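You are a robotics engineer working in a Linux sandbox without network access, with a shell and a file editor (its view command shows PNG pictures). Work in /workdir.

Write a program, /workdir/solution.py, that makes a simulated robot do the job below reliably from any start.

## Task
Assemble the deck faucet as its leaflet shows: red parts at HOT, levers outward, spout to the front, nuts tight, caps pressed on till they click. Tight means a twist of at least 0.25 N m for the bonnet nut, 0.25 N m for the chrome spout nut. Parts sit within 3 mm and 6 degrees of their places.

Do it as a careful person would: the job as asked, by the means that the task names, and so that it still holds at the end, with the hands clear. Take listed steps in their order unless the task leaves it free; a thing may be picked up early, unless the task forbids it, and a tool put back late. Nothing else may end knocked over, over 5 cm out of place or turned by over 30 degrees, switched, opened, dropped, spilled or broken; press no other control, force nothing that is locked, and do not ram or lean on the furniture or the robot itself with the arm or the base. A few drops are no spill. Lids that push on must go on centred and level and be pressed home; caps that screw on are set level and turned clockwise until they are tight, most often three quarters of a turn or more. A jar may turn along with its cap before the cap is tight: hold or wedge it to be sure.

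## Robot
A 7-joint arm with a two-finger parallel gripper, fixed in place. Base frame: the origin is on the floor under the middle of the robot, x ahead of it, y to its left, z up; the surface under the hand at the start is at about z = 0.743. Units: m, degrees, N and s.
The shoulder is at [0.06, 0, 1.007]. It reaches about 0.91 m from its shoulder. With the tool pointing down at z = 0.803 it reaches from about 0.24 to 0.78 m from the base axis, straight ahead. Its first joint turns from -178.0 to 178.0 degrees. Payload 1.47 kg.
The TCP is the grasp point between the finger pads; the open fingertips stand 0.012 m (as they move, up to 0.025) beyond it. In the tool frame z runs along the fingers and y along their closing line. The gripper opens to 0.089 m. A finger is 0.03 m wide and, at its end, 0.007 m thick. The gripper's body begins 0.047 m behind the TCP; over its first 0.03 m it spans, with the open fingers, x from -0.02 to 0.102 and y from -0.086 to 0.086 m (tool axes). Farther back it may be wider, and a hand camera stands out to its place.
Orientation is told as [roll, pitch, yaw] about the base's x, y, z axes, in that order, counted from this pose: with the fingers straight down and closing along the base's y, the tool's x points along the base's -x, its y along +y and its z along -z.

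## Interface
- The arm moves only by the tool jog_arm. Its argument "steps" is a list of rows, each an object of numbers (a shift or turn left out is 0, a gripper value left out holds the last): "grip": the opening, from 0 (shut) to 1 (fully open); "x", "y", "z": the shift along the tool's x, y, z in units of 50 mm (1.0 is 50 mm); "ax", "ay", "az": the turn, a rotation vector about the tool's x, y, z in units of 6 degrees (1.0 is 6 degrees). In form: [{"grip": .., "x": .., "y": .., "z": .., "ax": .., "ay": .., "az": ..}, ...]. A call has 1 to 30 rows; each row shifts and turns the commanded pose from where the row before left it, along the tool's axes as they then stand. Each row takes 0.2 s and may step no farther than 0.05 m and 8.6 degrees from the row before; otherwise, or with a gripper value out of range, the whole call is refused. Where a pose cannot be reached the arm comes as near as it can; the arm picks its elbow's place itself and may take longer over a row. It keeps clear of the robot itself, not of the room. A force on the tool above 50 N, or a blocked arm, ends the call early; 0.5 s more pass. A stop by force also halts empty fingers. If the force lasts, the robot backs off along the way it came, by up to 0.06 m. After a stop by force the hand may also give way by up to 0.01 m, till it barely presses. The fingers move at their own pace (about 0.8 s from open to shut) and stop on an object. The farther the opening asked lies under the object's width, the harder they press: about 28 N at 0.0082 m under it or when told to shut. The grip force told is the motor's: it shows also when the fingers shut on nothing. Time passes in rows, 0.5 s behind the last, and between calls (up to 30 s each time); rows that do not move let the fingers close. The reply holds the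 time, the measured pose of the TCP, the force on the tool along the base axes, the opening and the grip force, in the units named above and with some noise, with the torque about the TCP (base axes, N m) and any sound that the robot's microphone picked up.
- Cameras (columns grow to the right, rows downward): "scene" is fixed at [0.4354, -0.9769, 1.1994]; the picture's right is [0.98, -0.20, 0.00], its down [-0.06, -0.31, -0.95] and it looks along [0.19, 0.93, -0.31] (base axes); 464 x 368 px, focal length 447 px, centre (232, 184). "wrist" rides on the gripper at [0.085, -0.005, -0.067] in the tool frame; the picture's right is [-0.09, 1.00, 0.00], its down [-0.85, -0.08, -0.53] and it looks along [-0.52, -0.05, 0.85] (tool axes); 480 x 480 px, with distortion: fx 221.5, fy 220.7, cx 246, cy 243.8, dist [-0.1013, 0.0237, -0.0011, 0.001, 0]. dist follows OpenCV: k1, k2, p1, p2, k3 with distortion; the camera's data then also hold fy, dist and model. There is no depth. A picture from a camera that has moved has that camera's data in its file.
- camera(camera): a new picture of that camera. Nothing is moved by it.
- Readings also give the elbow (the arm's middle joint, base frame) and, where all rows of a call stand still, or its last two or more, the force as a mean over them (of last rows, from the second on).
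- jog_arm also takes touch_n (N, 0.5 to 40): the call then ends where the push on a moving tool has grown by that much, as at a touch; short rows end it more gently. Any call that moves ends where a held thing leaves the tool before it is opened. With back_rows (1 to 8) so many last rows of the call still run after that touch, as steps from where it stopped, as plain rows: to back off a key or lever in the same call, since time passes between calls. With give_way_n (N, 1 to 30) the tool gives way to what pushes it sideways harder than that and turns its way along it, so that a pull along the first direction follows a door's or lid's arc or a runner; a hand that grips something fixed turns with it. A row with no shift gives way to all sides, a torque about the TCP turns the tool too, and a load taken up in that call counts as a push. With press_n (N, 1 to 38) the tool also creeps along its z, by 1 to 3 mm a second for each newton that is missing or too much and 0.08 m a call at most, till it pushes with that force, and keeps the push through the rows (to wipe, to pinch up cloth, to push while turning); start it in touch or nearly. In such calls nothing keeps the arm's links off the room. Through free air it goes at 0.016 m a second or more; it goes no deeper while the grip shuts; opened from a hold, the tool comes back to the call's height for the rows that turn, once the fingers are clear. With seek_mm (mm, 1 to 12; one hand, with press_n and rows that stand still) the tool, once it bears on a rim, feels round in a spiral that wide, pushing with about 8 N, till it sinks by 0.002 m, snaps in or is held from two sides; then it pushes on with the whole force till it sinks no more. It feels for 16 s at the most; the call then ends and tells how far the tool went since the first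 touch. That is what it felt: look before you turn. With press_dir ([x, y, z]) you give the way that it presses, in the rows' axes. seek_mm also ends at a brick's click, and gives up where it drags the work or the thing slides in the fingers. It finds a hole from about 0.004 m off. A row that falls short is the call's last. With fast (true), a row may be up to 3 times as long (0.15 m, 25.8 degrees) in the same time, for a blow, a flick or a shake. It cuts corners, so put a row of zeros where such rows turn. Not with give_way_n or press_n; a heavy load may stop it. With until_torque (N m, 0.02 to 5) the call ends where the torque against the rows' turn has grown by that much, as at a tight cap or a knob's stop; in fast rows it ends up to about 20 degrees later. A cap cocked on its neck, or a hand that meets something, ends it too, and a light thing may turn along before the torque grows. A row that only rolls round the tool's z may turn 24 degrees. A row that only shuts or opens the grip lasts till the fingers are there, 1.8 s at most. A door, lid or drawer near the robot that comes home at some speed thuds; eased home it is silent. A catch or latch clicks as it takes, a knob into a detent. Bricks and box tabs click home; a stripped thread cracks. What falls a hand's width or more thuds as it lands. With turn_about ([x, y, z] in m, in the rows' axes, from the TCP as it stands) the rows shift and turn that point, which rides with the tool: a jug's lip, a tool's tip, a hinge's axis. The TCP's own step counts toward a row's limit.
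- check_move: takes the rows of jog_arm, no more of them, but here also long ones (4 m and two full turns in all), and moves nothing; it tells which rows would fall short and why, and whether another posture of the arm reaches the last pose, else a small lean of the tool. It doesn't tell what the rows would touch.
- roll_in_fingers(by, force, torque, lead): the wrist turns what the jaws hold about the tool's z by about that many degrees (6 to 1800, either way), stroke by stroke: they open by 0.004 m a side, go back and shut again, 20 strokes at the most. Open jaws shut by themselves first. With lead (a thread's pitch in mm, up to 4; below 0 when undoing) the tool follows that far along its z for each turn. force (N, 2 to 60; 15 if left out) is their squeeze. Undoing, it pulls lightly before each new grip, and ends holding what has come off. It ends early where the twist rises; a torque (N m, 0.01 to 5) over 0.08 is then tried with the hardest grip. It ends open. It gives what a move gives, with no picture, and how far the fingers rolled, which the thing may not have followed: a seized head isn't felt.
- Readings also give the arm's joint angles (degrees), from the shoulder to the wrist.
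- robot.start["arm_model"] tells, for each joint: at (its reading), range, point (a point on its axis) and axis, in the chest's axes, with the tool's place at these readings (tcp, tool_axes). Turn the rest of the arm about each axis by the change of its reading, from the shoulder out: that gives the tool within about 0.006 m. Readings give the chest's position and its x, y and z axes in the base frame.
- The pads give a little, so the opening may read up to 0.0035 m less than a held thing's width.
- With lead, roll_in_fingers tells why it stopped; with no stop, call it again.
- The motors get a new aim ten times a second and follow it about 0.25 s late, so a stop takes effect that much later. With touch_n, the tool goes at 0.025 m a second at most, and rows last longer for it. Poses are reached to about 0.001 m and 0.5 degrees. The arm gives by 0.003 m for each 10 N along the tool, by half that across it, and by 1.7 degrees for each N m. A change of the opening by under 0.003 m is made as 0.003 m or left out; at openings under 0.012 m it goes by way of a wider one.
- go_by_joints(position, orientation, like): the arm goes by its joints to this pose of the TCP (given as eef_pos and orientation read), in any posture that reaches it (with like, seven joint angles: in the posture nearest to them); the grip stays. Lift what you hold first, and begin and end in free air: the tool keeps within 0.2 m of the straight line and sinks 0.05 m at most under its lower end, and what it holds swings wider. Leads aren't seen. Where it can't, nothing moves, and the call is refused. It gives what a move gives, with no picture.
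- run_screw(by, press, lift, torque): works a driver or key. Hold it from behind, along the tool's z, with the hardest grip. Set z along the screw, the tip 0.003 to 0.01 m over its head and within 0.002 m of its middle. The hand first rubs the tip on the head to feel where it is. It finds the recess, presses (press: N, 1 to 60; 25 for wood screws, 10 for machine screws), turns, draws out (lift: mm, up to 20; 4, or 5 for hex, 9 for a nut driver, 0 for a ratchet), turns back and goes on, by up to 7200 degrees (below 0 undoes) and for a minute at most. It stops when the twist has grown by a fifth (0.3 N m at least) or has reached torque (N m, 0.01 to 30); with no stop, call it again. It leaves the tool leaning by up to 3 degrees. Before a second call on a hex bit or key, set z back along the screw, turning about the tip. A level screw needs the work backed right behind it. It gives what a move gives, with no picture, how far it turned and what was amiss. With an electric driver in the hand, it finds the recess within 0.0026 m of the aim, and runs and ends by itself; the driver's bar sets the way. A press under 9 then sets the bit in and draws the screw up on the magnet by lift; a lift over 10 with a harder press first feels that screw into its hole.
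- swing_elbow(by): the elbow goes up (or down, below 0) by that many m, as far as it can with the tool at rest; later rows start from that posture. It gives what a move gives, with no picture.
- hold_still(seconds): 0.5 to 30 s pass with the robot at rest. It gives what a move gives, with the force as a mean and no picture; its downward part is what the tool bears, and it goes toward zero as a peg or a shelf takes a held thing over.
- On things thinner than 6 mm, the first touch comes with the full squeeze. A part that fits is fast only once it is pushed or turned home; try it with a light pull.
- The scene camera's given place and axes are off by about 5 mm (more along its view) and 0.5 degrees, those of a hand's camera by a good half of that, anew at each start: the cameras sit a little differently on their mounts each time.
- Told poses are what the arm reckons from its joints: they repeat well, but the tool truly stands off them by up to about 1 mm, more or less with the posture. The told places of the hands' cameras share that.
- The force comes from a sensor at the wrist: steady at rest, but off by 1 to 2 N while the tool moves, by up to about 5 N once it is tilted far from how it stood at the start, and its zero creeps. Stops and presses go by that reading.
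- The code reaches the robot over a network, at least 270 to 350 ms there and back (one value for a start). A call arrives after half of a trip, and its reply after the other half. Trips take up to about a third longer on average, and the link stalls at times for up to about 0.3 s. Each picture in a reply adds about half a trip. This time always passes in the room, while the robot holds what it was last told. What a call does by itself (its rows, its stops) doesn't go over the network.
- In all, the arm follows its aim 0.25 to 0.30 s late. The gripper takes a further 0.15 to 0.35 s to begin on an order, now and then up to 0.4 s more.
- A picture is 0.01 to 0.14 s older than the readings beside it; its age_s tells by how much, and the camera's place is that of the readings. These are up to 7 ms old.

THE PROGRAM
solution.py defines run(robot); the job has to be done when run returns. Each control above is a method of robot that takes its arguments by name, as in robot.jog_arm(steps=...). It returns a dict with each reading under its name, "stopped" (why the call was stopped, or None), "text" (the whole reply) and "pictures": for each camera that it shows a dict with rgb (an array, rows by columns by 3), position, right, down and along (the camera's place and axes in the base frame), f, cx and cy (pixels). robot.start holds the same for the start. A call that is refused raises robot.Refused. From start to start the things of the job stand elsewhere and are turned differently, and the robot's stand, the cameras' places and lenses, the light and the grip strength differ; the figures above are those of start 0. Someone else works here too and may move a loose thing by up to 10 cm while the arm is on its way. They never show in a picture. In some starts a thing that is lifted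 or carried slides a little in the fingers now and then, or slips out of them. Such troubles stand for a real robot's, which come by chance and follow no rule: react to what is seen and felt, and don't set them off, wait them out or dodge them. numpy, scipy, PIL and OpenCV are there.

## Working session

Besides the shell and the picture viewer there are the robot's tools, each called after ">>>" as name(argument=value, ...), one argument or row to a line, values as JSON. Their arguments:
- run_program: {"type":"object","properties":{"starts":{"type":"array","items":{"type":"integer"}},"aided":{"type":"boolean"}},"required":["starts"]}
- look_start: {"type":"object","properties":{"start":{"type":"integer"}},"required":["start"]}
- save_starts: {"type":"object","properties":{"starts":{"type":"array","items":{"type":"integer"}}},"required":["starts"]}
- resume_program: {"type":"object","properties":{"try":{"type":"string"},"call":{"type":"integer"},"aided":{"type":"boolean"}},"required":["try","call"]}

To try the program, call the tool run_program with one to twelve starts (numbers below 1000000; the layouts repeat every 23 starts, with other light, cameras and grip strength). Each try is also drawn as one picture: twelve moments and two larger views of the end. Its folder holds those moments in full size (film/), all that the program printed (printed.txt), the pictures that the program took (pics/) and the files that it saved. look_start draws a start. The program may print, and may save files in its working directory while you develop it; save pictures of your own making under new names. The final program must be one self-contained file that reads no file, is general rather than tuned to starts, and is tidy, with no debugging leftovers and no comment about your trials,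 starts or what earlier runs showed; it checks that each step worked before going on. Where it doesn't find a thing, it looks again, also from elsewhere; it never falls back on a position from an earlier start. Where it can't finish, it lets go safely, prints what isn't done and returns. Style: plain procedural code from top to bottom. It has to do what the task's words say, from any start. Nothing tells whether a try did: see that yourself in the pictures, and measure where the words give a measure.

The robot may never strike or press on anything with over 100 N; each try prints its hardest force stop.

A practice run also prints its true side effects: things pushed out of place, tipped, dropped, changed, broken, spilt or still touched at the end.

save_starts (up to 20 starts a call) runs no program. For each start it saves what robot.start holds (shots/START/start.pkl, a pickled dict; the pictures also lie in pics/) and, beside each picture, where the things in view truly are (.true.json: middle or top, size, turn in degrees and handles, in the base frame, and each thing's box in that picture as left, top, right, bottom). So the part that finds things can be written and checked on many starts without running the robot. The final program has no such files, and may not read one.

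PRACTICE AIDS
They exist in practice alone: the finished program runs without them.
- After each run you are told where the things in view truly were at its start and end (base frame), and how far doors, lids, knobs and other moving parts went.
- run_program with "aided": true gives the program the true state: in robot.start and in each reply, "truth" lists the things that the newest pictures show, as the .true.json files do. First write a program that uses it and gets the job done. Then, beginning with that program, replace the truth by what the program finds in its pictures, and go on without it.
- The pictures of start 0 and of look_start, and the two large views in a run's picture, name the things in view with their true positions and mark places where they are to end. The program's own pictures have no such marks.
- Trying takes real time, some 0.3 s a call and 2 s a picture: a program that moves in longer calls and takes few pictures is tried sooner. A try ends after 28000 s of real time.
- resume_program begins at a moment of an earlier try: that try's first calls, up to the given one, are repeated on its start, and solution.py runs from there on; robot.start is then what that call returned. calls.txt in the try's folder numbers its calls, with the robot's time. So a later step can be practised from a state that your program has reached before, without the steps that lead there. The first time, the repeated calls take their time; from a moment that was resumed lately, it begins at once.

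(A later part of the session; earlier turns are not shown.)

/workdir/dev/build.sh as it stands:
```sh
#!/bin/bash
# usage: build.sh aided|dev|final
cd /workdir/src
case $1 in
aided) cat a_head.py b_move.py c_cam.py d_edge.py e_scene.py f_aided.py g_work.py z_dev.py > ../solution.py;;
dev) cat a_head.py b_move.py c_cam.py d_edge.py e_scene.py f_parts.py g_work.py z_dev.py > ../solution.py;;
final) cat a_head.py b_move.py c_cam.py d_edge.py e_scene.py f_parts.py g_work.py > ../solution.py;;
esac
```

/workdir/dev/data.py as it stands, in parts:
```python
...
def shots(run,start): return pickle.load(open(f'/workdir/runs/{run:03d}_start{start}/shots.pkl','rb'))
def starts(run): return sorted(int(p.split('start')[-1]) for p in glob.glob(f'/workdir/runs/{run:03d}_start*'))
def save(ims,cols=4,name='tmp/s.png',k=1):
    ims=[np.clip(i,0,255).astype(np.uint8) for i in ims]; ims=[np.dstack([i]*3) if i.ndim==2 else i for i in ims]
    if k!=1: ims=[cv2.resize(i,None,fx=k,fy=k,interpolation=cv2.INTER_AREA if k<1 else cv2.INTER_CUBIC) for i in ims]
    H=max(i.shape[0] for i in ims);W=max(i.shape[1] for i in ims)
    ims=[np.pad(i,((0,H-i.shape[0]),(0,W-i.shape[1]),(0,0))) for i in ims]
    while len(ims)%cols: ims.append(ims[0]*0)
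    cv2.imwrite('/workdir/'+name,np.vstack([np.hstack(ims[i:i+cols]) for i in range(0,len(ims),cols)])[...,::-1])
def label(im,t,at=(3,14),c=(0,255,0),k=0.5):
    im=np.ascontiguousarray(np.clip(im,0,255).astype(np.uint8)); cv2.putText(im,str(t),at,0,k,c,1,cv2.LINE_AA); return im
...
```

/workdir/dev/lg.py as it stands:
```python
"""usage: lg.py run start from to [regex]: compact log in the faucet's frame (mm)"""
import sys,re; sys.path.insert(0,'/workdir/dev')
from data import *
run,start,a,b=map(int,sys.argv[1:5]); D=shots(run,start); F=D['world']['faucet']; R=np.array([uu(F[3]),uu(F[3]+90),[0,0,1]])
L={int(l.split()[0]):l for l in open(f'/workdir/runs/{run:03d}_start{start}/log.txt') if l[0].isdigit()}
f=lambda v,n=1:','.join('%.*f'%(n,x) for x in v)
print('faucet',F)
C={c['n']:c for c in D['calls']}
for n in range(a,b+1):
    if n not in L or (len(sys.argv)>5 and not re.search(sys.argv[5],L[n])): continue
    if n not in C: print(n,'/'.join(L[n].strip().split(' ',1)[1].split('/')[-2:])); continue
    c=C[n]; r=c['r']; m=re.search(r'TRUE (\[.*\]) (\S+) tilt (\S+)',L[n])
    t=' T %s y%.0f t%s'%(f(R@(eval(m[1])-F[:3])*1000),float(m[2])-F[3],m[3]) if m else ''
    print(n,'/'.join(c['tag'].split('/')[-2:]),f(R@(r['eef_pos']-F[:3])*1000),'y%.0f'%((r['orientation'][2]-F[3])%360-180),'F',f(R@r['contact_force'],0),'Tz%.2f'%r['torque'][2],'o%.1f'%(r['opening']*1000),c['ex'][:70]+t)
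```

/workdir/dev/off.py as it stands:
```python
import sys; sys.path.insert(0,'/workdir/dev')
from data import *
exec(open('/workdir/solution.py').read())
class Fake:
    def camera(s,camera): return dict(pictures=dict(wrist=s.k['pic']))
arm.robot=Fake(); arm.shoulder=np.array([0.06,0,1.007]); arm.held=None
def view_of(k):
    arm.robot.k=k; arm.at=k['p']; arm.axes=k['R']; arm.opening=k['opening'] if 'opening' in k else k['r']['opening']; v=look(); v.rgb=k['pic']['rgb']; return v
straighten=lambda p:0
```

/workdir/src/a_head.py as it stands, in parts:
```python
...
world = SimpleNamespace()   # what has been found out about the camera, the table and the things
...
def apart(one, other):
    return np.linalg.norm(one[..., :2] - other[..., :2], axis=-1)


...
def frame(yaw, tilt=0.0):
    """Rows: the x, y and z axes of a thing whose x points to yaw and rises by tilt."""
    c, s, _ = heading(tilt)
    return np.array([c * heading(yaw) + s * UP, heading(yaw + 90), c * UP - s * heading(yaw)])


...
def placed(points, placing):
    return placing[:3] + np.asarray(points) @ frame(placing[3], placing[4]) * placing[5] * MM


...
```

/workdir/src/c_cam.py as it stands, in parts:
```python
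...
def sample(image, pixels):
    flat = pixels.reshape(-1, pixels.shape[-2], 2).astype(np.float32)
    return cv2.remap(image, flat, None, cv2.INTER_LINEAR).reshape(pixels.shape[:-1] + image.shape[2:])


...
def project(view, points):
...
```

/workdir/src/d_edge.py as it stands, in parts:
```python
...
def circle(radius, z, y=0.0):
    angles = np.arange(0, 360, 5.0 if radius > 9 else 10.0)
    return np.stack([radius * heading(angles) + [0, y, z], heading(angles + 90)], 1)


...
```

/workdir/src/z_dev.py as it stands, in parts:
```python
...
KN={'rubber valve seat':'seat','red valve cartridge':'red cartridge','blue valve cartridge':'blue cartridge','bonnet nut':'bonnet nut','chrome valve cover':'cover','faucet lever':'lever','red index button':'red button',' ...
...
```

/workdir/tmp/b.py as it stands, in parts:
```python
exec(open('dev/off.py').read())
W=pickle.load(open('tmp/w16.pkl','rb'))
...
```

>>> run_program(
  starts=[14,15,16,17,18,19,20,21],
  aided=true,
)

```text
start 14: the program ran to its end; ended at 308 s after 179 calls; force stops 0; side effects: faucet bonnet0 was dropped, not set down; picture: runs/020_start14/film.png
truly, at the start (base frame, m): rubber valve seat middle [0.496, -0.211, 0.754], turned -151.0 degrees; red valve cartridge middle [0.604, -0.265, 0.771], turned -85.0 degrees; chrome valve cover middle [0.681, -0.301, 0.761], turned -131.0 degrees; faucet lever middle [0.697, -0.12, 0.754], turned -35.0 degrees; white bearing ring middle [0.504, -0.298, 0.75], turned -145.0 degrees; rubber valve seat middle [0.325, -0.667, 0.754], turned -110.0 degrees; blue valve cartridge middle [0.392, -0.617, 0.771], turned -136.0 degrees; chrome valve cover middle [0.388, -0.749, 0.761], turned -153.0 degrees; faucet lever middle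 [0.27, -0.807, 0.754], turned -42.0 degrees; white bearing ring middle [0.288, -0.499, 0.75], turned -154.0 degrees; swing spout middle [0.4, -0.403, 0.779], turned -36.0 degrees; bonnet nut middle [0.631, -0.404, 0.753], turned -94.0 degrees; red index button middle [0.255, -0.634, 0.752], turned -96.0 degrees; bonnet nut middle [0.227, -0.593, 0.753], turned -115.0 degrees; blue index button middle [0.53, -0.224, 0.752], turned -89.0 degrees; chrome spout nut middle [0.636, -0.186, 0.752], turned -117.0 degrees
truly, at the end (base frame, m): 
seat drop 0.05 tilt 0 away 0.103 z 0.008
bonnet nut drop 0.11 LOST
Trying again: not in truth.
cover not in truth LOST
Trying again: not in truth.
lever not in truth LOST
Trying again: not in truth.
cap not in truth LOST
Trying again: not in truth.
seat not in truth LOST
Trying again: not in truth.
red cartridge not in truth LOST
Trying again: not in truth.
blue cartridge not in truth LOST
Trying again: not in truth.
bonnet nut not in truth LOST
Trying again: not in truth.
cover not in truth LOST
Trying again: not in truth.
lever not in truth LOST
Trying again: not in truth.
red button not in truth LOST
Trying again: not in truth.
blue button not in truth LOST
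Trying again: not in truth.
ring not in truth LOST
Trying again: not in truth.
ring not in truth LOST
Trying again: not in truth.
spout not in truth LOST
Trying again: not in truth.
spout nut not in truth LOST
Stopped: end. Not done: seat at HOT, seat at COLD, red cartridge at HOT, blue cartridge at COLD, bonnet nut at HOT, bonnet nut at COLD, cover at HOT, cover at COLD, lever at HOT, lever at COLD, red button at HOT, blue button at COLD, ring at the post, spout at the post, ring at the post, spout nut at the post, cap at the post

start 15: the program ran to its end; ended at 326 s after 187 calls; force stops 0; side effects: none; picture: runs/020_start15/film.png
truly, at the start (base frame, m): rubber valve seat middle [0.532, 0.231, 0.755], turned -102.0 degrees; red valve cartridge middle [0.701, 0.352, 0.774], turned -44.0 degrees; chrome valve cover middle [0.685, 0.203, 0.763], turned -52.0 degrees; faucet lever middle [0.727, 0.395, 0.755], turned -20.0 degrees; white bearing ring middle [0.471, 0.102, 0.751], turned -79.0 degrees; blue valve cartridge middle [0.64, -0.182, 0.774], turned -87.0 degrees; chrome valve cover middle [0.789, -0.301, 0.763], turned -59.0 degrees; faucet lever middle [0.639, -0.403, 0.755], turned 46.0 degrees; white bearing ring middle [0.583, -0.16, 0.751], turned -68.0 degrees; swing spout middle [0.559, -0.004, 0.782], turned 12.0 degrees; bonnet nut middle [0.585, 0.18, 0.755], turned -92.0 degrees; red index button middle [0.499, -0.152, 0.754], turned -111.0 degrees; bonnet nut middle [0.715, -0.29, 0.755], turned -96.0 degrees; blue index button middle [0.571, 0.314, 0.754], turned -106.0 degrees; chrome spout nut middle [0.638, -0.281, 0.753], turned -103.0 degrees; black dome cap middle [0.825, 0.302, 0.755], turned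 -86.0 degrees
truly, at the end (base frame, m): 
red cartridge drop 0.09 tilt 106 away 0.044 z 0.009
Trying again: a move was stopped: stopped in row 9: the held thing left the tool; the commanded pose is now the measured one.
bonnet nut a move was stopped: stopped in row 9: the held thing left th tilt 0 away 0.007 z 0.007
cover drop 0.12 LOST
Trying again: not in truth.
lever not in truth LOST
Trying again: not in truth.
cap not in truth LOST
Trying again: not in truth.
seat not in truth LOST
Trying again: not in truth.
seat not in truth LOST
Trying again: not in truth.
blue cartridge not in truth LOST
Trying again: not in truth.
bonnet nut not in truth LOST
Trying again: not in truth.
cover not in truth LOST
Trying again: not in truth.
lever not in truth LOST
Trying again: not in truth.
red button not in truth LOST
Trying again: not in truth.
blue button not in truth LOST
Trying again: not in truth.
ring not in truth LOST
Trying again: not in truth.
ring not in truth LOST
Trying again: not in truth.
spout not in truth LOST
Trying again: not in truth.
spout nut not in truth LOST
Stopped: end. Not done: seat at HOT, seat at COLD, red cartridge at HOT, blue cartridge at COLD, bonnet nut at HOT, bonnet nut at COLD, cover at HOT, cover at COLD, lever at HOT, lever at COLD, red button at HOT, blue button at COLD, ring at the post, spout at the post, ring at the post, spout nut at the post, cap at the post

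start 16: the program ran to its end; ended at 626 s after 342 calls; force stops 0; side effects: faucet hot cartridge on the floor; faucet spout was dropped, not set down; faucet bell0 was dropped, not set down; faucet hot cartridge was dropped, not set down; faucet cold cartridge was dropped, not set down; faucet bell1 was dropped, not set down; picture: runs/020_start16/film.png
truly, at the start (base frame, m): rubber valve seat middle [0.54, 0.096, 0.746], turned -99.0 degrees; red valve cartridge middle [0.548, 0.217, 0.765], turned -81.0 degrees; chrome valve cover middle [0.677, 0.092, 0.754], turned -120.0 degrees; faucet lever middle [0.741, 0.217, 0.746], turned -13.0 degrees; white bearing ring middle [0.45, -0.009, 0.742], turned -72.0 degrees; rubber valve seat middle [0.445, -0.188, 0.746], turned -78.0 degrees; blue valve cartridge middle [0.584, -0.324, 0.765], turned -127.0 degrees; chrome valve cover middle [0.601, -0.501, 0.754], turned -77.0 degrees; faucet lever middle [0.692, -0.516, 0.746], turned -26.0 degrees; white bearing ring middle [0.535, -0.27, 0.742], turned -111.0 degrees; swing spout middle [0.52, -0.13, 0.774], turned -7.0 degrees; bonnet nut middle [0.726, -0.024, 0.745], turned -110.0 degrees; red index button middle [0.729, -0.38, 0.744], turned -95.0 degrees; bonnet nut middle [0.456, -0.341, 0.745], turned -88.0 degrees; blue index button middle [0.695, -0.337, 0.744], turned -139.0 degrees; chrome spout nut middle [0.742, 0.121, 0.744], turned -89.0 degrees
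truly, at the end (base frame, m): rubber valve seat middle [0.596, 0.207, 0.748], turned -130.0 degrees; chrome valve cover middle [0.556, 0.265, 0.754], turned 157.0 degrees; faucet lever middle [0.465, 0.294, 0.746], turned -9.0 degrees; white bearing ring middle [0.343, 0.215, 0.742], turned -34.0 degrees; rubber valve seat middle [0.276, -0.352, 0.748], turned -88.0 degrees; blue valve cartridge middle [0.405, -0.249, 0.748], turned -69.0 degrees; chrome valve cover middle [0.391, -0.445, 0.754], turned -90.0 degrees; faucet lever middle [0.429, -0.578, 0.746], turned -11.0 degrees; white bearing ring middle [0.414, 0.005, 0.742], turned -72.0 degrees; swing spout middle [0.343, -0.176, 0.76], turned -7.0 degrees; bonnet nut middle [0.428, 0.118, 0.745], turned -86.0 degrees; red index button middle [0.521, -0.464, 0.744], turned -110.0 degrees; bonnet nut middle [0.252, -0.493, 0.745], turned -111.0 degrees; blue index button middle [0.421, -0.413, 0.744], turned 19.0 degrees; chrome spout nut middle [0.742, 0.121, 0.744], turned -92.0 degrees; black dome cap middle [0.621, 0.167, 0.746], turned -55.0 degrees
bonnet nut drop 0.11 tilt 0 away 0.043 z 0.008
cover drop 0.12 tilt 0 away 0.025 z 0.017
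lever drop 0.13 tilt 0 away 0.041 z 0.009
red button drop 0.04 tilt 0 away 0.031 z 0.007
blue button drop 0.06 tilt 180 away 0.161 z 0.007
seat drop 0.11 tilt 90 away 0.212 z 0.011
seat drop 0.08 tilt 90 away 0.043 z 0.011
red cartridge drop 0.12 tilt 110 away 0.798 z -0.727
blue cartridge drop 0.11 tilt 106 away 0.022 z 0.011
bonnet nut drop 0.12 tilt 0 away 0.041 z 0.008
cover drop 0.14 tilt 180 away 0.004 z 0.017
lever drop 0.04 tilt 0 away 0.040 z 0.009
ring drop 0.08 tilt 0 away 0.035 z 0.005
ring drop 0.15 tilt 0 away 0.025 z 0.005
spout drop 0.12 tilt 2 away 0.057 z 0.023
Trying again: a move was stopped: stopped in row 2: the held thing left the tool; the commanded pose is now the measured one.
spout nut a move was stopped: stopped in row 2: the held thing left th tilt 0 away 0.006 z 0.007
Stopped: end. Not done: seat at HOT, seat at COLD, red cartridge at HOT, blue cartridge at COLD, bonnet nut at HOT, bonnet nut at COLD, cover at HOT, cover at COLD, lever at HOT, lever at COLD, red button at HOT, blue button at COLD, ring at the post, spout at the post, ring at the post, spout nut at the post, cap at the post

start 17: the program ran to its end; ended at 276 s after 154 calls; force stops 0; side effects: none; picture: runs/020_start17/film.png
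truly, at the start (base frame, m): rubber valve seat middle [0.57, 0.146, 0.742], turned -100.0 degrees; red valve cartridge middle [0.671, 0.288, 0.762], turned -47.0 degrees; chrome valve cover middle [0.719, 0.174, 0.751], turned -94.0 degrees; faucet lever middle [0.598, 0.374, 0.742], turned 32.0 degrees; white bearing ring middle [0.545, -0.225, 0.738], turned -71.0 degrees; rubber valve seat middle [0.448, -0.205, 0.742], turned -31.0 degrees; blue valve cartridge middle [0.718, -0.211, 0.762], turned -140.0 degrees; chrome valve cover middle [0.854, -0.268, 0.751], turned -90.0 degrees; faucet lever middle [0.658, -0.393, 0.742], turned -5.0 degrees; white bearing ring middle [0.588, -0.167, 0.738], turned -85.0 degrees; swing spout middle [0.552, -0.033, 0.771], turned 3.0 degrees; bonnet nut middle [0.659, 0.161, 0.742], turned -78.0 degrees; red index button middle [0.688, -0.318, 0.74], turned -70.0 degrees; bonnet nut middle [0.681, -0.249, 0.742], turned -91.0 degrees; blue index button middle [0.547, 0.326, 0.74], turned -127.0 degrees; chrome spout nut middle [0.73, 0.297, 0.74], turned -82.0 degrees
truly, at the end (base frame, m): 
bonnet nut drop 0.08 LOST
Trying again: not in truth.
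cover not in truth LOST
Trying again: not in truth.
spout nut not in truth LOST
Trying again: not in truth.
seat not in truth LOST
Trying again: not in truth.
seat not in truth LOST
Trying again: not in truth.
red cartridge not in truth LOST
Trying again: not in truth.
blue cartridge not in truth LOST
Trying again: not in truth.
bonnet nut not in truth LOST
Trying again: not in truth.
cover not in truth LOST
Trying again: not in truth.
lever not in truth LOST
Trying again: not in truth.
lever not in truth LOST
Trying again: not in truth.
red button not in truth LOST
Trying again: not in truth.
blue button not in truth LOST
Trying again: not in truth.
ring not in truth LOST
Trying again: not in truth.
ring not in truth LOST
Trying again: not in truth.
spout not in truth LOST
Trying again: not in truth.
cap not in truth LOST
Stopped: end. Not done: seat at HOT, seat at COLD, red cartridge at HOT, blue cartridge at COLD, bonnet nut at HOT, bonnet nut at COLD, cover at HOT, cover at COLD, lever at HOT, lever at COLD, red button at HOT, blue button at COLD, ring at the post, spout at the post, ring at the post, spout nut at the post, cap at the post

start 18: the program ran to its end; ended at 334 s after 179 calls; force stops 0; side effects: faucet bell0 was dropped, not set down; picture: runs/020_start18/film.png
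truly, at the start (base frame, m): rubber valve seat middle [0.537, 0.368, 0.748], turned -104.0 degrees; red valve cartridge middle [0.593, 0.451, 0.766], turned -45.0 degrees; chrome valve cover middle [0.693, 0.331, 0.756], turned -90.0 degrees; faucet lever middle [0.631, 0.549, 0.748], turned -30.0 degrees; white bearing ring middle [0.595, 0.169, 0.744], turned -69.0 degrees; rubber valve seat middle [0.596, -0.121, 0.748], turned -96.0 degrees; blue valve cartridge middle [0.72, -0.042, 0.766], turned -90.0 degrees; chrome valve cover middle [0.814, -0.144, 0.756], turned -40.0 degrees; faucet lever middle [0.6, -0.318, 0.748], turned 42.0 degrees; white bearing ring middle [0.675, -0.052, 0.744], turned -50.0 degrees; swing spout middle [0.541, 0.109, 0.774], turned 8.0 degrees; bonnet nut middle [0.617, 0.363, 0.748], turned -77.0 degrees; red index button middle [0.546, -0.208, 0.747], turned -91.0 degrees; bonnet nut middle [0.676, -0.206, 0.748], turned -58.0 degrees; blue index button middle [0.603, 0.277, 0.747], turned -59.0 degrees; chrome spout nut middle [0.65, 0.468, 0.746], turned -70.0 degrees
truly, at the end (base frame, m): 
blue cartridge drop 0.14 tilt 0 away 0.031 z 0.027
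cover drop 0.14 tilt 0 away 0.043 z 0.017
cover drop 0.08 LOST
Trying again: not in truth.
lever not in truth LOST
Trying again: not in truth.
blue button not in truth LOST
Trying again: not in truth.
ring not in truth LOST
Trying again: not in truth.
ring not in truth LOST
Trying again: not in truth.
spout nut not in truth LOST
Trying again: not in truth.
seat not in truth LOST
Trying again: not in truth.
seat not in truth LOST
Trying again: not in truth.
red cartridge not in truth LOST
Trying again: not in truth.
bonnet nut not in truth LOST
Trying again: not in truth.
bonnet nut not in truth LOST
Trying again: not in truth.
lever not in truth LOST
Trying again: not in truth.
red button not in truth LOST
Trying again: not in truth.
spout not in truth LOST
Trying again: not in truth.
cap not in truth LOST
Stopped: end. Not done: seat at HOT, seat at COLD, red cartridge at HOT, blue cartridge at COLD, bonnet nut at HOT, bonnet nut at COLD, cover at HOT, cover at COLD, lever at HOT, lever at COLD, red button at HOT, blue button at COLD, ring at the post, spout at the post, ring at the post, spout nut at the post, cap at the post

start 19: the program ran to its end; ended at 574 s after 309 calls; force stops 0; side effects: faucet bonnet0 was dropped, not set down; faucet bell1 was dropped, not set down; faucet bonnet1 was dropped, not set down; faucet cold cartridge was dropped, not set down; faucet bell0 was dropped, not set down; picture: runs/020_start19/film.png
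truly, at the start (base frame, m): rubber valve seat middle [0.578, 0.119, 0.749], turned -106.0 degrees; red valve cartridge middle [0.724, 0.248, 0.769], turned -89.0 degrees; chrome valve cover middle [0.754, 0.139, 0.758], turned -92.0 degrees; faucet lever middle [0.66, 0.341, 0.749], turned -28.0 degrees; white bearing ring middle [0.477, 0.07, 0.745], turned -135.0 degrees; rubber valve seat middle [0.514, -0.297, 0.749], turned -101.0 degrees; blue valve cartridge middle [0.671, -0.252, 0.769], turned -127.0 degrees; chrome valve cover middle [0.834, -0.308, 0.758], turned -115.0 degrees; faucet lever middle [0.586, -0.426, 0.749], turned 27.0 degrees; white bearing ring middle [0.501, -0.23, 0.745], turned -95.0 degrees; swing spout middle [0.538, -0.063, 0.778], turned -5.0 degrees; bonnet nut middle [0.65, 0.123, 0.749], turned -85.0 degrees; red index button middle [0.434, -0.308, 0.747], turned -119.0 degrees; bonnet nut middle [0.623, -0.364, 0.749], turned -72.0 degrees; blue index button middle [0.462, 0.176, 0.747], turned -97.0 degrees; chrome spout nut middle [0.844, 0.186, 0.747], turned -111.0 degrees
truly, at the end (base frame, m): 
cover drop 0.14 tilt 0 away 0.042 z 0.017
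Trying again: the hand cannot get at the spout nut.
spout nut the hand cannot get at the spout nut tilt 0 away 0.785 z 0.006
seat drop 0.12 tilt 90 away 0.080 z 0.010
seat drop 0.05 tilt 180 away 0.129 z 0.008
red cartridge drop 0.05 tilt 106 away 0.064 z 0.010
blue cartridge drop 0.12 tilt 106 away 0.173 z 0.010
bonnet nut drop 0.11 tilt 0 away 0.006 z 0.008
bonnet nut drop 0.15 tilt 180 away 0.018 z 0.008
cover drop 0.11 tilt 0 away 0.017 z 0.017
lever drop 0.04 tilt 90 away 0.021 z 0.011
lever drop 0.07 tilt 0 away 0.022 z 0.008
red button drop 0.13 tilt 0 away 0.027 z 0.006
blue button drop 0.10 tilt 0 away 0.071 z 0.006
ring drop 0.15 tilt 0 away 0.100 z 0.004
ring drop 0.14 LOST
Trying again: not in truth.
spout not in truth LOST
Stopped: end. Not done: seat at HOT, seat at COLD, red cartridge at HOT, blue cartridge at COLD, bonnet nut at HOT, bonnet nut at COLD, cover at HOT, cover at COLD, lever at HOT, lever at COLD, red button at HOT, blue button at COLD, ring at the post, spout at the post, ring at the post, spout nut at the post, cap at the post

start 20: the program ran to its end; ended at 583 s after 326 calls; force stops 0; side effects: faucet seat1 on the floor; faucet cold button on the floor; faucet top nut was dropped, not set down; picture: runs/020_start20/film.png
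truly, at the start (base frame, m): rubber valve seat middle [0.592, 0.088, 0.758], turned -84.0 degrees; red valve cartridge middle [0.635, -0.32, 0.777], turned -78.0 degrees; chrome valve cover middle [0.723, 0.012, 0.766], turned -75.0 degrees; faucet lever middle [0.605, 0.244, 0.758], turned -21.0 degrees; white bearing ring middle [0.511, 0.04, 0.754], turned -57.0 degrees; rubber valve seat middle [0.537, -0.356, 0.758], turned -75.0 degrees; blue valve cartridge middle [0.652, 0.198, 0.777], turned -113.0 degrees; chrome valve cover middle [0.724, -0.419, 0.766], turned -145.0 degrees; faucet lever middle [0.627, -0.516, 0.758], turned -17.0 degrees; white bearing ring middle [0.449, -0.315, 0.754], turned -97.0 degrees; swing spout middle [0.52, -0.126, 0.786], turned -6.0 degrees; bonnet nut middle [0.646, 0.091, 0.757], turned -87.0 degrees; red index button middle [0.715, 0.134, 0.756], turned -60.0 degrees; bonnet nut middle [0.617, -0.408, 0.757], turned -117.0 degrees; blue index button middle [0.495, 0.101, 0.756], turned -99.0 degrees; chrome spout nut middle [0.535, -0.462, 0.756], turned -76.0 degrees
truly, at the end (base frame, m): rubber valve seat middle [0.345, 0.453, 0.76], turned -157.0 degrees; red valve cartridge middle [0.383, -0.189, 0.777], turned -78.0 degrees; chrome valve cover middle [0.56, 0.213, 0.766], turned 143.0 degrees; faucet lever middle [0.605, 0.244, 0.758], turned -21.0 degrees; white bearing ring middle [0.349, 0.289, 0.754], turned -20.0 degrees; blue valve cartridge middle [0.386, 0.164, 0.76], turned 83.0 degrees; chrome valve cover middle [0.387, -0.48, 0.766], turned -151.0 degrees; faucet lever middle [0.571, -0.548, 0.758], turned -7.0 degrees; white bearing ring middle [0.398, -0.377, 0.754], turned -135.0 degrees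; swing spout middle [0.702, 0.065, 0.772], turned 19.0 degrees; bonnet nut middle [0.469, 0.253, 0.757], turned -69.0 degrees; red index button middle [0.495, 0.375, 0.756], turned 164.0 degrees; bonnet nut middle [0.332, -0.357, 0.757], turned -142.0 degrees; chrome spout nut middle [0.245, -0.567, 0.756], turned -82.0 degrees; black dome cap middle [0.695, -0.316, 0.758], turned -105.0 degrees
cover drop 0.05 tilt 0 away 0.010 z 0.017
Trying again: a move was stopped: stopped in row 6: the held thing left the tool; the commanded pose is now the measured one.
lever a move was stopped: stopped in row 6: the held thing left th tilt 0 away 0.091 z 0.009
seat drop 0.10 tilt 90 away 0.149 z 0.011
seat drop 0.10 tilt 90 away 0.328 z -0.729
red cartridge drop 0.03 tilt 0 away 0.030 z 0.028
blue cartridge drop 0.09 tilt 106 away 0.112 z 0.011
bonnet nut drop 0.14 tilt 0 away 0.049 z 0.008
bonnet nut drop 0.04 tilt 0 away 0.029 z 0.008
cover drop 0.14 tilt 180 away 0.069 z 0.017
Trying again: the hand cannot get at the lever.
lever the hand cannot get at the lever tilt 0 away 0.150 z 0.009
red button drop 0.14 tilt 0 away 0.066 z 0.007
blue button drop 0.10 tilt 162 away 0.944 z -0.731
ring drop 0.06 tilt 0 away 0.035 z 0.005
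Trying again: a move was stopped: stopped in row 7: the held thing left the tool; the commanded pose is now the measured one.
ring a move was stopped: stopped in row 7: the held thing left th tilt 0 away 0.091 z 0.005
spout drop 0.05 tilt 2 away 0.060 z 0.023
spout nut drop 0.08 tilt 0 away 0.001 z 0.007
Stopped: end. Not done: seat at HOT, seat at COLD, red cartridge at HOT, blue cartridge at COLD, bonnet nut at HOT, bonnet nut at COLD, cover at HOT, cover at COLD, lever at HOT, lever at COLD, red button at HOT, blue button at COLD, ring at the post, spout at the post, ring at the post, spout nut at the post, cap at the post

start 21: the program ran to its end; ended at 568 s after 304 calls; force stops 0; side effects: faucet bonnet1 was dropped, not set down; picture: runs/020_start21/film.png
truly, at the start (base frame, m): rubber valve seat middle [0.448, -0.016, 0.744], turned -83.0 degrees; red valve cartridge middle [0.691, -0.329, 0.763], turned -44.0 degrees; chrome valve cover middle [0.668, 0.033, 0.752], turned -96.0 degrees; faucet lever middle [0.818, 0.165, 0.744], turned -44.0 degrees; white bearing ring middle [0.51, -0.066, 0.74], turned -113.0 degrees; rubber valve seat middle [0.474, -0.281, 0.744], turned -88.0 degrees; blue valve cartridge middle [0.665, 0.126, 0.763], turned 179.0 degrees; chrome valve cover middle [0.554, -0.425, 0.752], turned -125.0 degrees; faucet lever middle [0.626, -0.578, 0.744], turned 11.0 degrees; white bearing ring middle [0.429, -0.272, 0.74], turned -103.0 degrees; swing spout middle [0.512, -0.177, 0.771], turned -18.0 degrees; bonnet nut middle [0.77, 0.055, 0.744], turned -132.0 degrees; red index button middle [0.405, -0.496, 0.743], turned -93.0 degrees; bonnet nut middle [0.541, -0.521, 0.744], turned -82.0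 degrees; blue index button middle [0.604, 0.142, 0.743], turned -88.0 degrees; chrome spout nut middle [0.657, -0.028, 0.742], turned -84.0 degrees
truly, at the end (base frame, m): 
red cartridge drop 0.10 tilt 106 away 0.164 z 0.009
lever drop 0.13 tilt 175 away 0.050 z 0.006
lever drop 0.11 tilt 90 away 0.087 z 0.010
cap drop 0.09 tilt 180 away 0.061 z 0.007
seat drop 0.15 tilt 0 away 0.185 z 0.007
seat drop 0.07 tilt 90 away 0.075 z 0.009
blue cartridge drop 0.03 tilt 0 away 0.035 z 0.026
bonnet nut drop 0.04 tilt 0 away 0.049 z 0.007
bonnet nut drop 0.09 tilt 0 away 0.038 z 0.007
cover drop 0.12 tilt 180 away 0.113 z 0.015
cover drop 0.09 tilt 180 away 0.116 z 0.015
red button drop 0.09 LOST
Trying again: not in truth.
blue button not in truth LOST
Trying again: not in truth.
ring not in truth LOST
Trying again: not in truth.
ring not in truth LOST
Trying again: not in truth.
spout not in truth LOST
Trying again: not in truth.
spout nut not in truth LOST
Stopped: end. Not done: seat at HOT, seat at COLD, red cartridge at HOT, blue cartridge at COLD, bonnet nut at HOT, bonnet nut at COLD, cover at HOT, cover at COLD, lever at HOT, lever at COLD, red button at HOT, blue button at COLD, ring at the post, spout at the post, ring at the post, spout nut at the post, cap at the post
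```

```bash
cd /workdir; python dev/trouble.py 20; cat runs/020_*/printed.txt | grep -v "^Stopped" | python -c "
import sys,re
D={}
for l in sys.stdin:
    m=re.match(r'(?:red |blue )?(.*) drop (\S+) tilt (\S+) away (\S+) z (\S+)',l)
    if m: D.setdefault(m[1],[]).append((float(m[2]),int(m[3]),float(m[4])))
    else: print(l.strip()[:130])
for k,v in D.items(): print(k,' '.join('%d:%d°/%d'%(h*100,t,a*100) for h,t,a in sorted(v)))
"
```

```text
20 14 lifts 2 35(L0) MOVED seat 0.054341512676774145
20 15 lifts 3 50(L1) MOVED bonnet nut 0.055605755097831354; 63(L2) DROP bonnet nut travel
20 16 lifts 16 332(L16) DROP spout nut take/move
20 17 lifts 1 
20 18 lifts 3 
20 19 lifts 14 
20 20 lifts 15 57(L2) DROP lever travel; 69(L2) MOVED seat 0.05249761899362669; 275(L13) DROP ring travel
20 21 lifts 12 
bonnet nut drop 0.11 LOST
Trying again: not in truth.
cover not in truth LOST
Trying again: not in truth.
lever not in truth LOST
Trying again: not in truth.
cap not in truth LOST
Trying again: not in truth.
seat not in truth LOST
Trying again: not in truth.
red cartridge not in truth LOST
Trying again: not in truth.
blue cartridge not in truth LOST
Trying again: not in truth.
bonnet nut not in truth LOST
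Trying again: not in truth.
cover not in truth LOST
Trying again: not in truth.
lever not in truth LOST
Trying again: not in truth.
red button not in truth LOST
Trying again: not in truth.
blue button not in truth LOST
Trying again: not in truth.
ring not in truth LOST
Trying again: not in truth.
ring not in truth LOST
Trying again: not in truth.
spout not in truth LOST
Trying again: not in truth.
spout nut not in truth LOST
Trying again: a move was stopped: stopped in row 9: the held thing left the tool; the commanded pose is now the measured one.
bonnet nut a move was stopped: stopped in row 9: the held thing left th tilt 0 away 0.007 z 0.007
cover drop 0.12 LOST
Trying again: not in truth.
lever not in truth LOST
Trying again: not in truth.
cap not in truth LOST
Trying again: not in truth.
seat not in truth LOST
Trying again: not in truth.
seat not in truth LOST
Trying again: not in truth.
blue cartridge not in truth LOST
Trying again: not in truth.
bonnet nut not in truth LOST
Trying again: not in truth.
cover not in truth LOST
Trying again: not in truth.
lever not in truth LOST
Trying again: not in truth.
red button not in truth LOST
Trying again: not in truth.
blue button not in truth LOST
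Trying again: not in truth.
ring not in truth LOST
Trying again: not in truth.
ring not in truth LOST
Trying again: not in truth.
spout not in truth LOST
Trying again: not in truth.
spout nut not in truth LOST
Trying again: a move was stopped: stopped in row 2: the held thing left the tool; the commanded pose is now the measured one.
spout nut a move was stopped: stopped in row 2: the held thing left th tilt 0 away 0.006 z 0.007
bonnet nut drop 0.08 LOST
Trying again: not in truth.
cover not in truth LOST
Trying again: not in truth.
spout nut not in truth LOST
Trying again: not in truth.
seat not in truth LOST
Trying again: not in truth.
seat not in truth LOST
Trying again: not in truth.
red cartridge not in truth LOST
Trying again: not in truth.
blue cartridge not in truth LOST
Trying again: not in truth.
bonnet nut not in truth LOST
Trying again: not in truth.
cover not in truth LOST
Trying again: not in truth.
lever not in truth LOST
Trying again: not in truth.
lever not in truth LOST
Trying again: not in truth.
red button not in truth LOST
Trying again: not in truth.
blue button not in truth LOST
Trying again: not in truth.
ring not in truth LOST
Trying again: not in truth.
ring not in truth LOST
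Trying again: not in truth.
spout not in truth LOST
Trying again: not in truth.
cap not in truth LOST
cover drop 0.08 LOST
Trying again: not in truth.
lever not in truth LOST
Trying again: not in truth.
blue button not in truth LOST
Trying again: not in truth.
ring not in truth LOST
Trying again: not in truth.
ring not in truth LOST
Trying again: not in truth.
spout nut not in truth LOST
Trying again: not in truth.
seat not in truth LOST
Trying again: not in truth.
seat not in truth LOST
Trying again: not in truth.
red cartridge not in truth LOST
Trying again: not in truth.
bonnet nut not in truth LOST
Trying again: not in truth.
bonnet nut not in truth LOST
Trying again: not in truth.
lever not in truth LOST
Trying again: not in truth.
red button not in truth LOST
Trying again: not in truth.
spout not in truth LOST
Trying again: not in truth.
cap not in truth LOST
Trying again: the hand cannot get at the spout nut.
spout nut the hand cannot get at the spout nut tilt 0 away 0.785 z 0.006
ring drop 0.14 LOST
Trying again: not in truth.
spout not in truth LOST
Trying again: a move was stopped: stopped in row 6: the held thing left the tool; the commanded pose is now the measured one.
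lever a move was stopped: stopped in row 6: the held thing left th tilt 0 away 0.091 z 0.009
Trying again: the hand cannot get at the lever.
lever the hand cannot get at the lever tilt 0 away 0.150 z 0.009
Trying again: a move was stopped: stopped in row 7: the held thing left the tool; the commanded pose is now the measured one.
ring a move was stopped: stopped in row 7: the held thing left th tilt 0 away 0.091 z 0.005
red button drop 0.09 LOST
Trying again: not in truth.
blue button not in truth LOST
Trying again: not in truth.
ring not in truth LOST
Trying again: not in truth.
ring not in truth LOST
Trying again: not in truth.
spout not in truth LOST
Trying again: not in truth.
spout nut not in truth LOST
seat 5:0°/10 5:180°/12 7:90°/7 8:90°/4 10:90°/14 10:90°/32 11:90°/21 12:90°/8 15:0°/18
cartridge 3:0°/3 3:0°/3 5:106°/6 9:106°/4 9:106°/11 10:106°/16 11:106°/2 12:106°/17 12:110°/79 14:0°/3
bonnet nut 4:0°/2 4:0°/4 9:0°/3 11:0°/0 11:0°/4 12:0°/4 14:0°/4 15:180°/1
cover 5:0°/1 9:180°/11 11:0°/1 12:0°/2 12:180°/11 14:0°/4 14:0°/4 14:180°/0 14:180°/6
lever 4:0°/4 4:90°/2 7:0°/2 11:90°/8 13:0°/4 13:175°/5
button 4:0°/3 6:180°/16 10:0°/7 10:162°/94 13:0°/2 14:0°/6
ring 6:0°/3 8:0°/3 15:0°/2 15:0°/10
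spout 5:2°/6 12:2°/5
spout nut 8:0°/0
cap 9:180°/6
```

```bash
cd /workdir && rm -f tmp/s.png; ls runs/020_start17 runs/020_start17/film | tr '\n' ' '; python - <<'E'
import sys; sys.path.insert(0,'/workdir/dev')
from data import *
D=shots(20,17)
print([(c['n'],len(c['r'].get('truth') or [])) for c in D['calls']][14:30])
print([(k['n'],len(k['truth'])) for k in D['shots']][10:20])
ims=[k['pic']['rgb'] for k in D['shots'][15:18]]
save(ims,3)
E
python dev/lg.py 20 17 42 50
```

```text
runs/020_start17: calls.txt film film.png log.txt pics printed.txt shots.pkl solution.py  runs/020_start17/film: 00_0s.png 01_27s.png 02_61s.png 03_95s.png 04_109s.png 05_130s.png 06_154s.png 07_176s.png 08_200s.png 09_234s.png 10_255s.png 11_276s.png [(27, 16), (29, 16), (31, 16), (33, 16), (34, 16), (35, 16), (37, 16), (38, 16), (39, 0), (42, 0), (46, 0), (49, 0), (53, 0), (56, 0), (60, 0), (63, 0)]
[(24, 16), (26, 16), (28, 16), (30, 16), (32, 16), (36, 16), (43, 0), (50, 0), (57, 0), (64, 0)]
faucet [ 0.6709 -0.0301  0.7949  2.8115  0.      1.0645]
42 look_from/travel 130.1,-242.1,17.4 y-0 F 0,1,0 Tz-0.10 o63.5 
43 look_down_on/look_from picture 16
46 bring_within_reach/recover 130.0,-241.9,172.5 y-0 F 0,1,0 Tz-0.09 o63.5 
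49 look_from/travel 1.2,308.7,24.3 y15 F 0,0,0 Tz0.00 o50.5 
50 look_down_on/look_from picture 17
```

View /workdir/tmp/s.png

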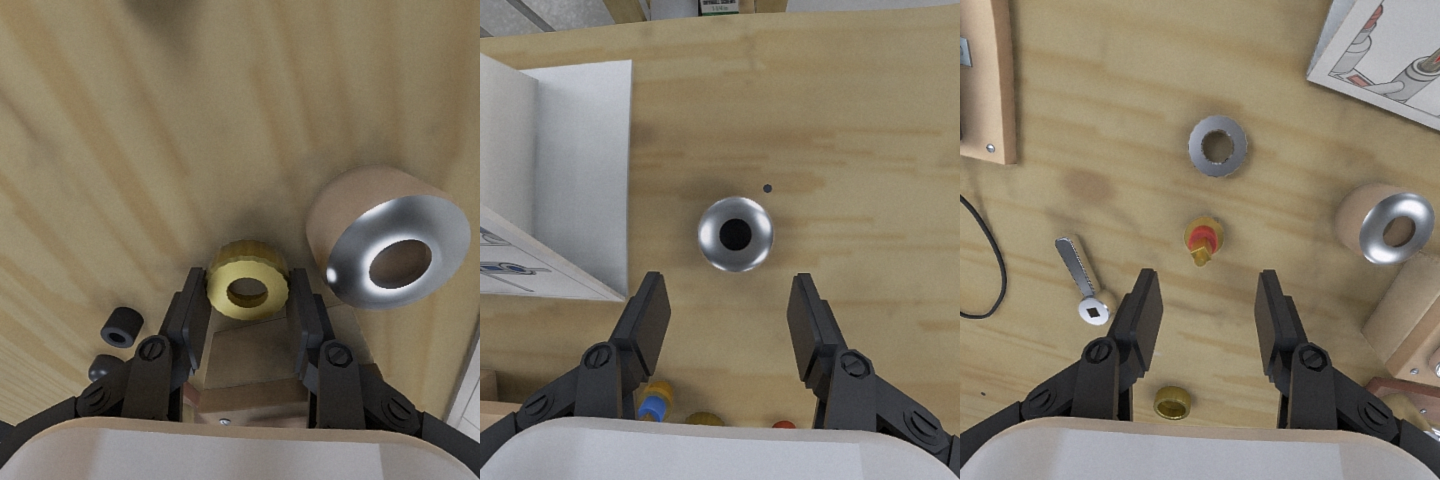

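```bash
cd /workdir && rm -f tmp/s.png && dev/build.sh aided && cat > tmp/c.py <<'E'
exec(open('dev/off.py').read())
ims=[]; cnt={}
for s in starts(20):
    D=shots(20,s); vars(world).update(D['world']); S=D['shots']
    for i,k in enumerate(S):
        if k['tag']=='bring_within_reach/look_from' and S[i-1]['tag']!=k['tag'] and k['truth']:
            t=min(k['truth'],key=lambda t:apart(np.array(t['centre']),k['part'][1])+(KN.get(t['name'])!=k['part'][0]))
            n=k['part'][0].replace('blue ','').replace('red ',''); key=(n,t['tilt']//30)
            if (t['tilt']<20 and n!='spout') or cnt.get(key,0)>=(2 if n in('cover','lever','cartridge') else 1): continue
            cnt[key]=cnt.get(key,0)+1
            for kk in S[i:i+2]:
                v=view_of(kk); w=260 if n=='spout' else 150 if n=='lever' else 100
                ims.append(label(cv2.resize(cv2.getRectSubPix(v.rgb,(w,w),tuple(project(v,np.array(t['centre'])))),(250,250),interpolation=cv2.INTER_CUBIC),'%s %d'%(n,t['tilt'])))
save(ims,6)
E
python tmp/c.py
```

```text
(no output)
```

View /workdir/tmp/s.png

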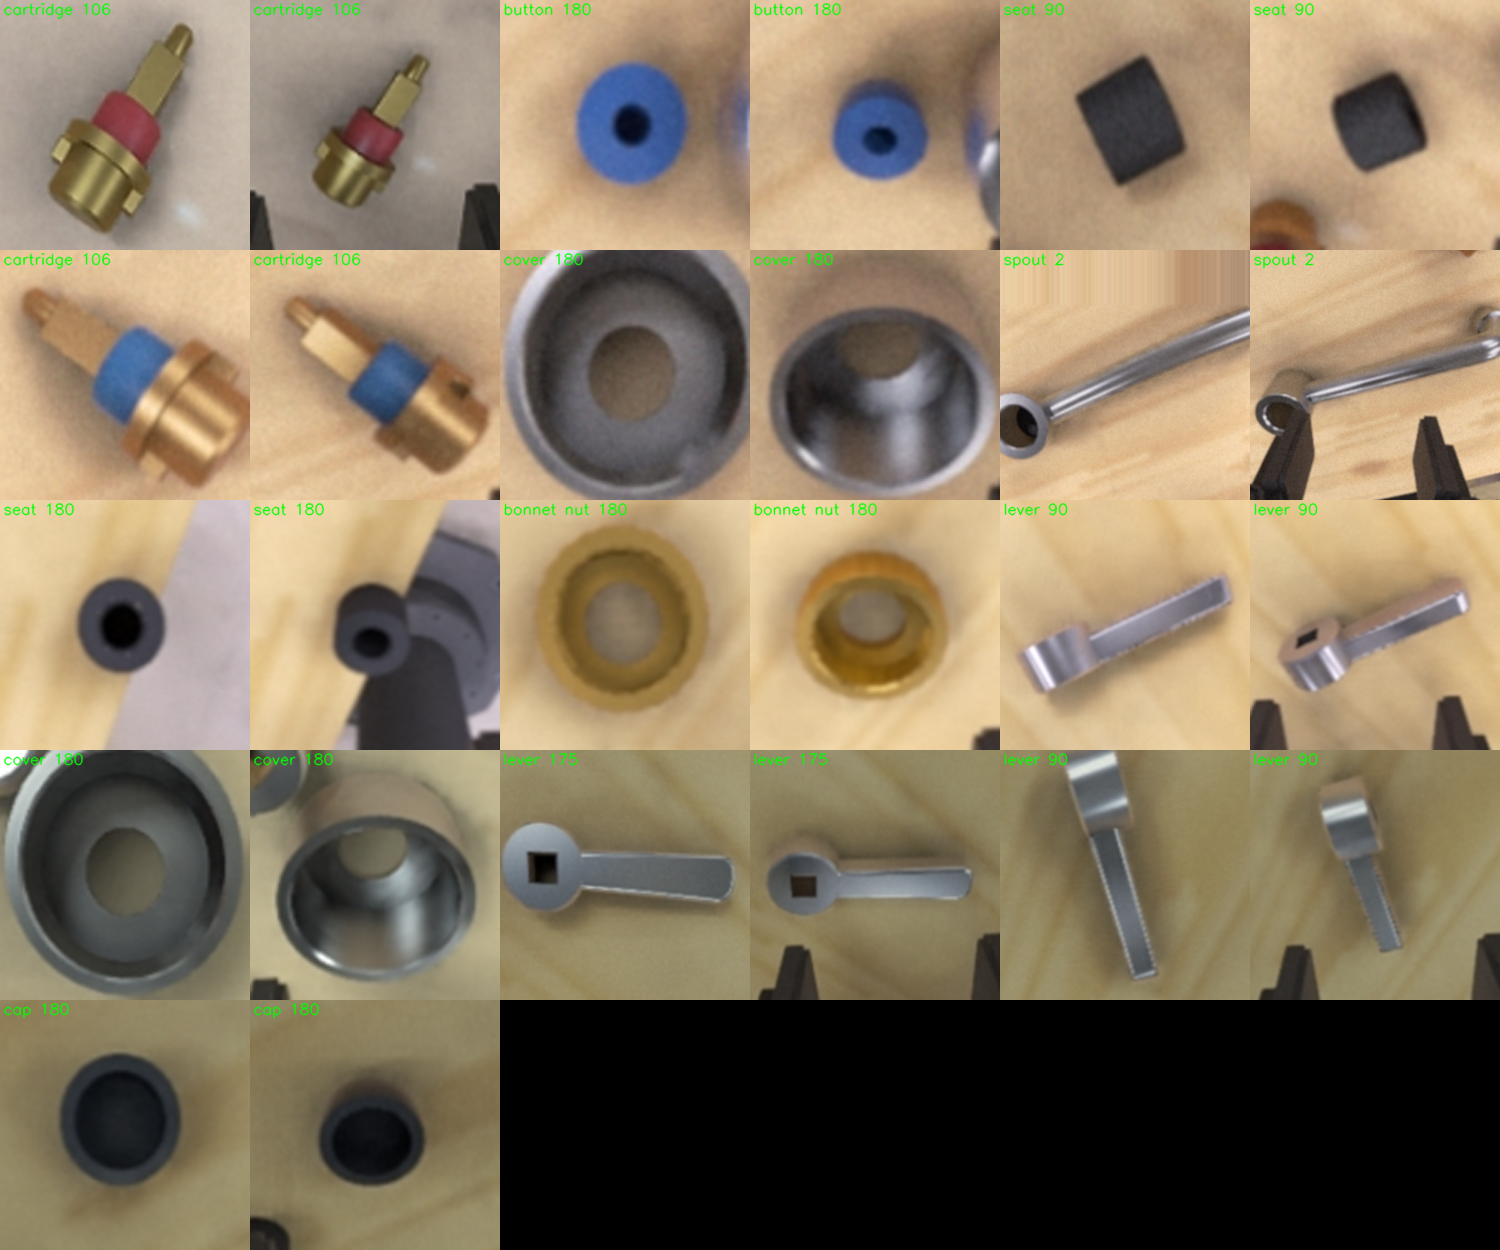

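```bash
cd /workdir && rm -f tmp/s.png && cat > tmp/c.py <<'E'
exec(open('dev/off.py').read())
ims=[]; cnt={}
for s in starts(20):
    D=shots(20,s); vars(world).update(D['world']); S=D['shots']; print(s,world.wood.round(2),world.faucet[5].round(3),(frame(world.faucet[3])@(world.fixed[3][0][:3]-world.faucet[:3])).round(3),world.fixed[3][0][5].round(2),end='\n')
    for i,k in enumerate(S):
        if k['tag']=='bring_within_reach/look_from' and S[i-1]['tag']!=k['tag'] and k['truth']:
            t=min(k['truth'],key=lambda t:apart(np.array(t['centre']),k['part'][1])+(KN.get(t['name'])!=k['part'][0]))
            n=k['part'][0].replace('blue ','').replace('red ',''); key=(n,t['tilt']//30)
            if (t['tilt']<20) or cnt.get(key,0)>=1 or key==('seat',3): continue
            cnt[key]=cnt.get(key,0)+1; v=view_of(k); K=5.5
            X,Y=np.meshgrid(np.arange(-45,45,1/K),np.arange(-30,30,1/K)); c=np.array(t['centre']); yaw=t['yaw']+(90 if n=='cartridge' else 0)
            if t['tilt']>170: c[2]+=t['size'][2]/2
            im=np.ascontiguousarray(sample((255*(v.rgb/255.)**.7).astype(np.uint8),project(v,placed(np.stack([X,-Y,0*X],-1),np.r_[c,yaw,0,world.faucet[5]]))))
            for x in range(-40,45,5):
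                for y in range(-25,30,5): cv2.circle(im,(int((x+45)*K),int((y+30)*K)),1 if x%10==0 and y%10==0 else 0,(255,0,0) if x==0 or y==0 else (0,255,255),-1)
            ims.append(im)
save(ims,3)
E
python tmp/c.py
```

```text
14 [4.98 0.16 0.2 ] 0.933 [ 0.128 -0.069 -0.06 ] 1.02
15 [5.11 0.08 0.11] 0.981 [ 0.152 -0.086 -0.06 ] 0.9
16 [5.31 0.14 0.28] 1.016 [ 0.133  0.019 -0.06 ] 0.94
17 [4.94 0.09 0.26] 1.064 [ 0.123  0.062 -0.06 ] 1.01
18 [5.06 0.1  0.24] 0.933 [ 0.146 -0.031 -0.06 ] 0.9
19 [5.25 0.12 0.29] 1.053 [ 0.149  0.024 -0.062] 0.9
20 [5.15 0.05 0.25] 1.036 [ 0.128  0.036 -0.06 ] 1.0
21 [4.97 0.07 0.3 ] 0.989 [ 0.146 -0.022 -0.06 ] 1.02
```

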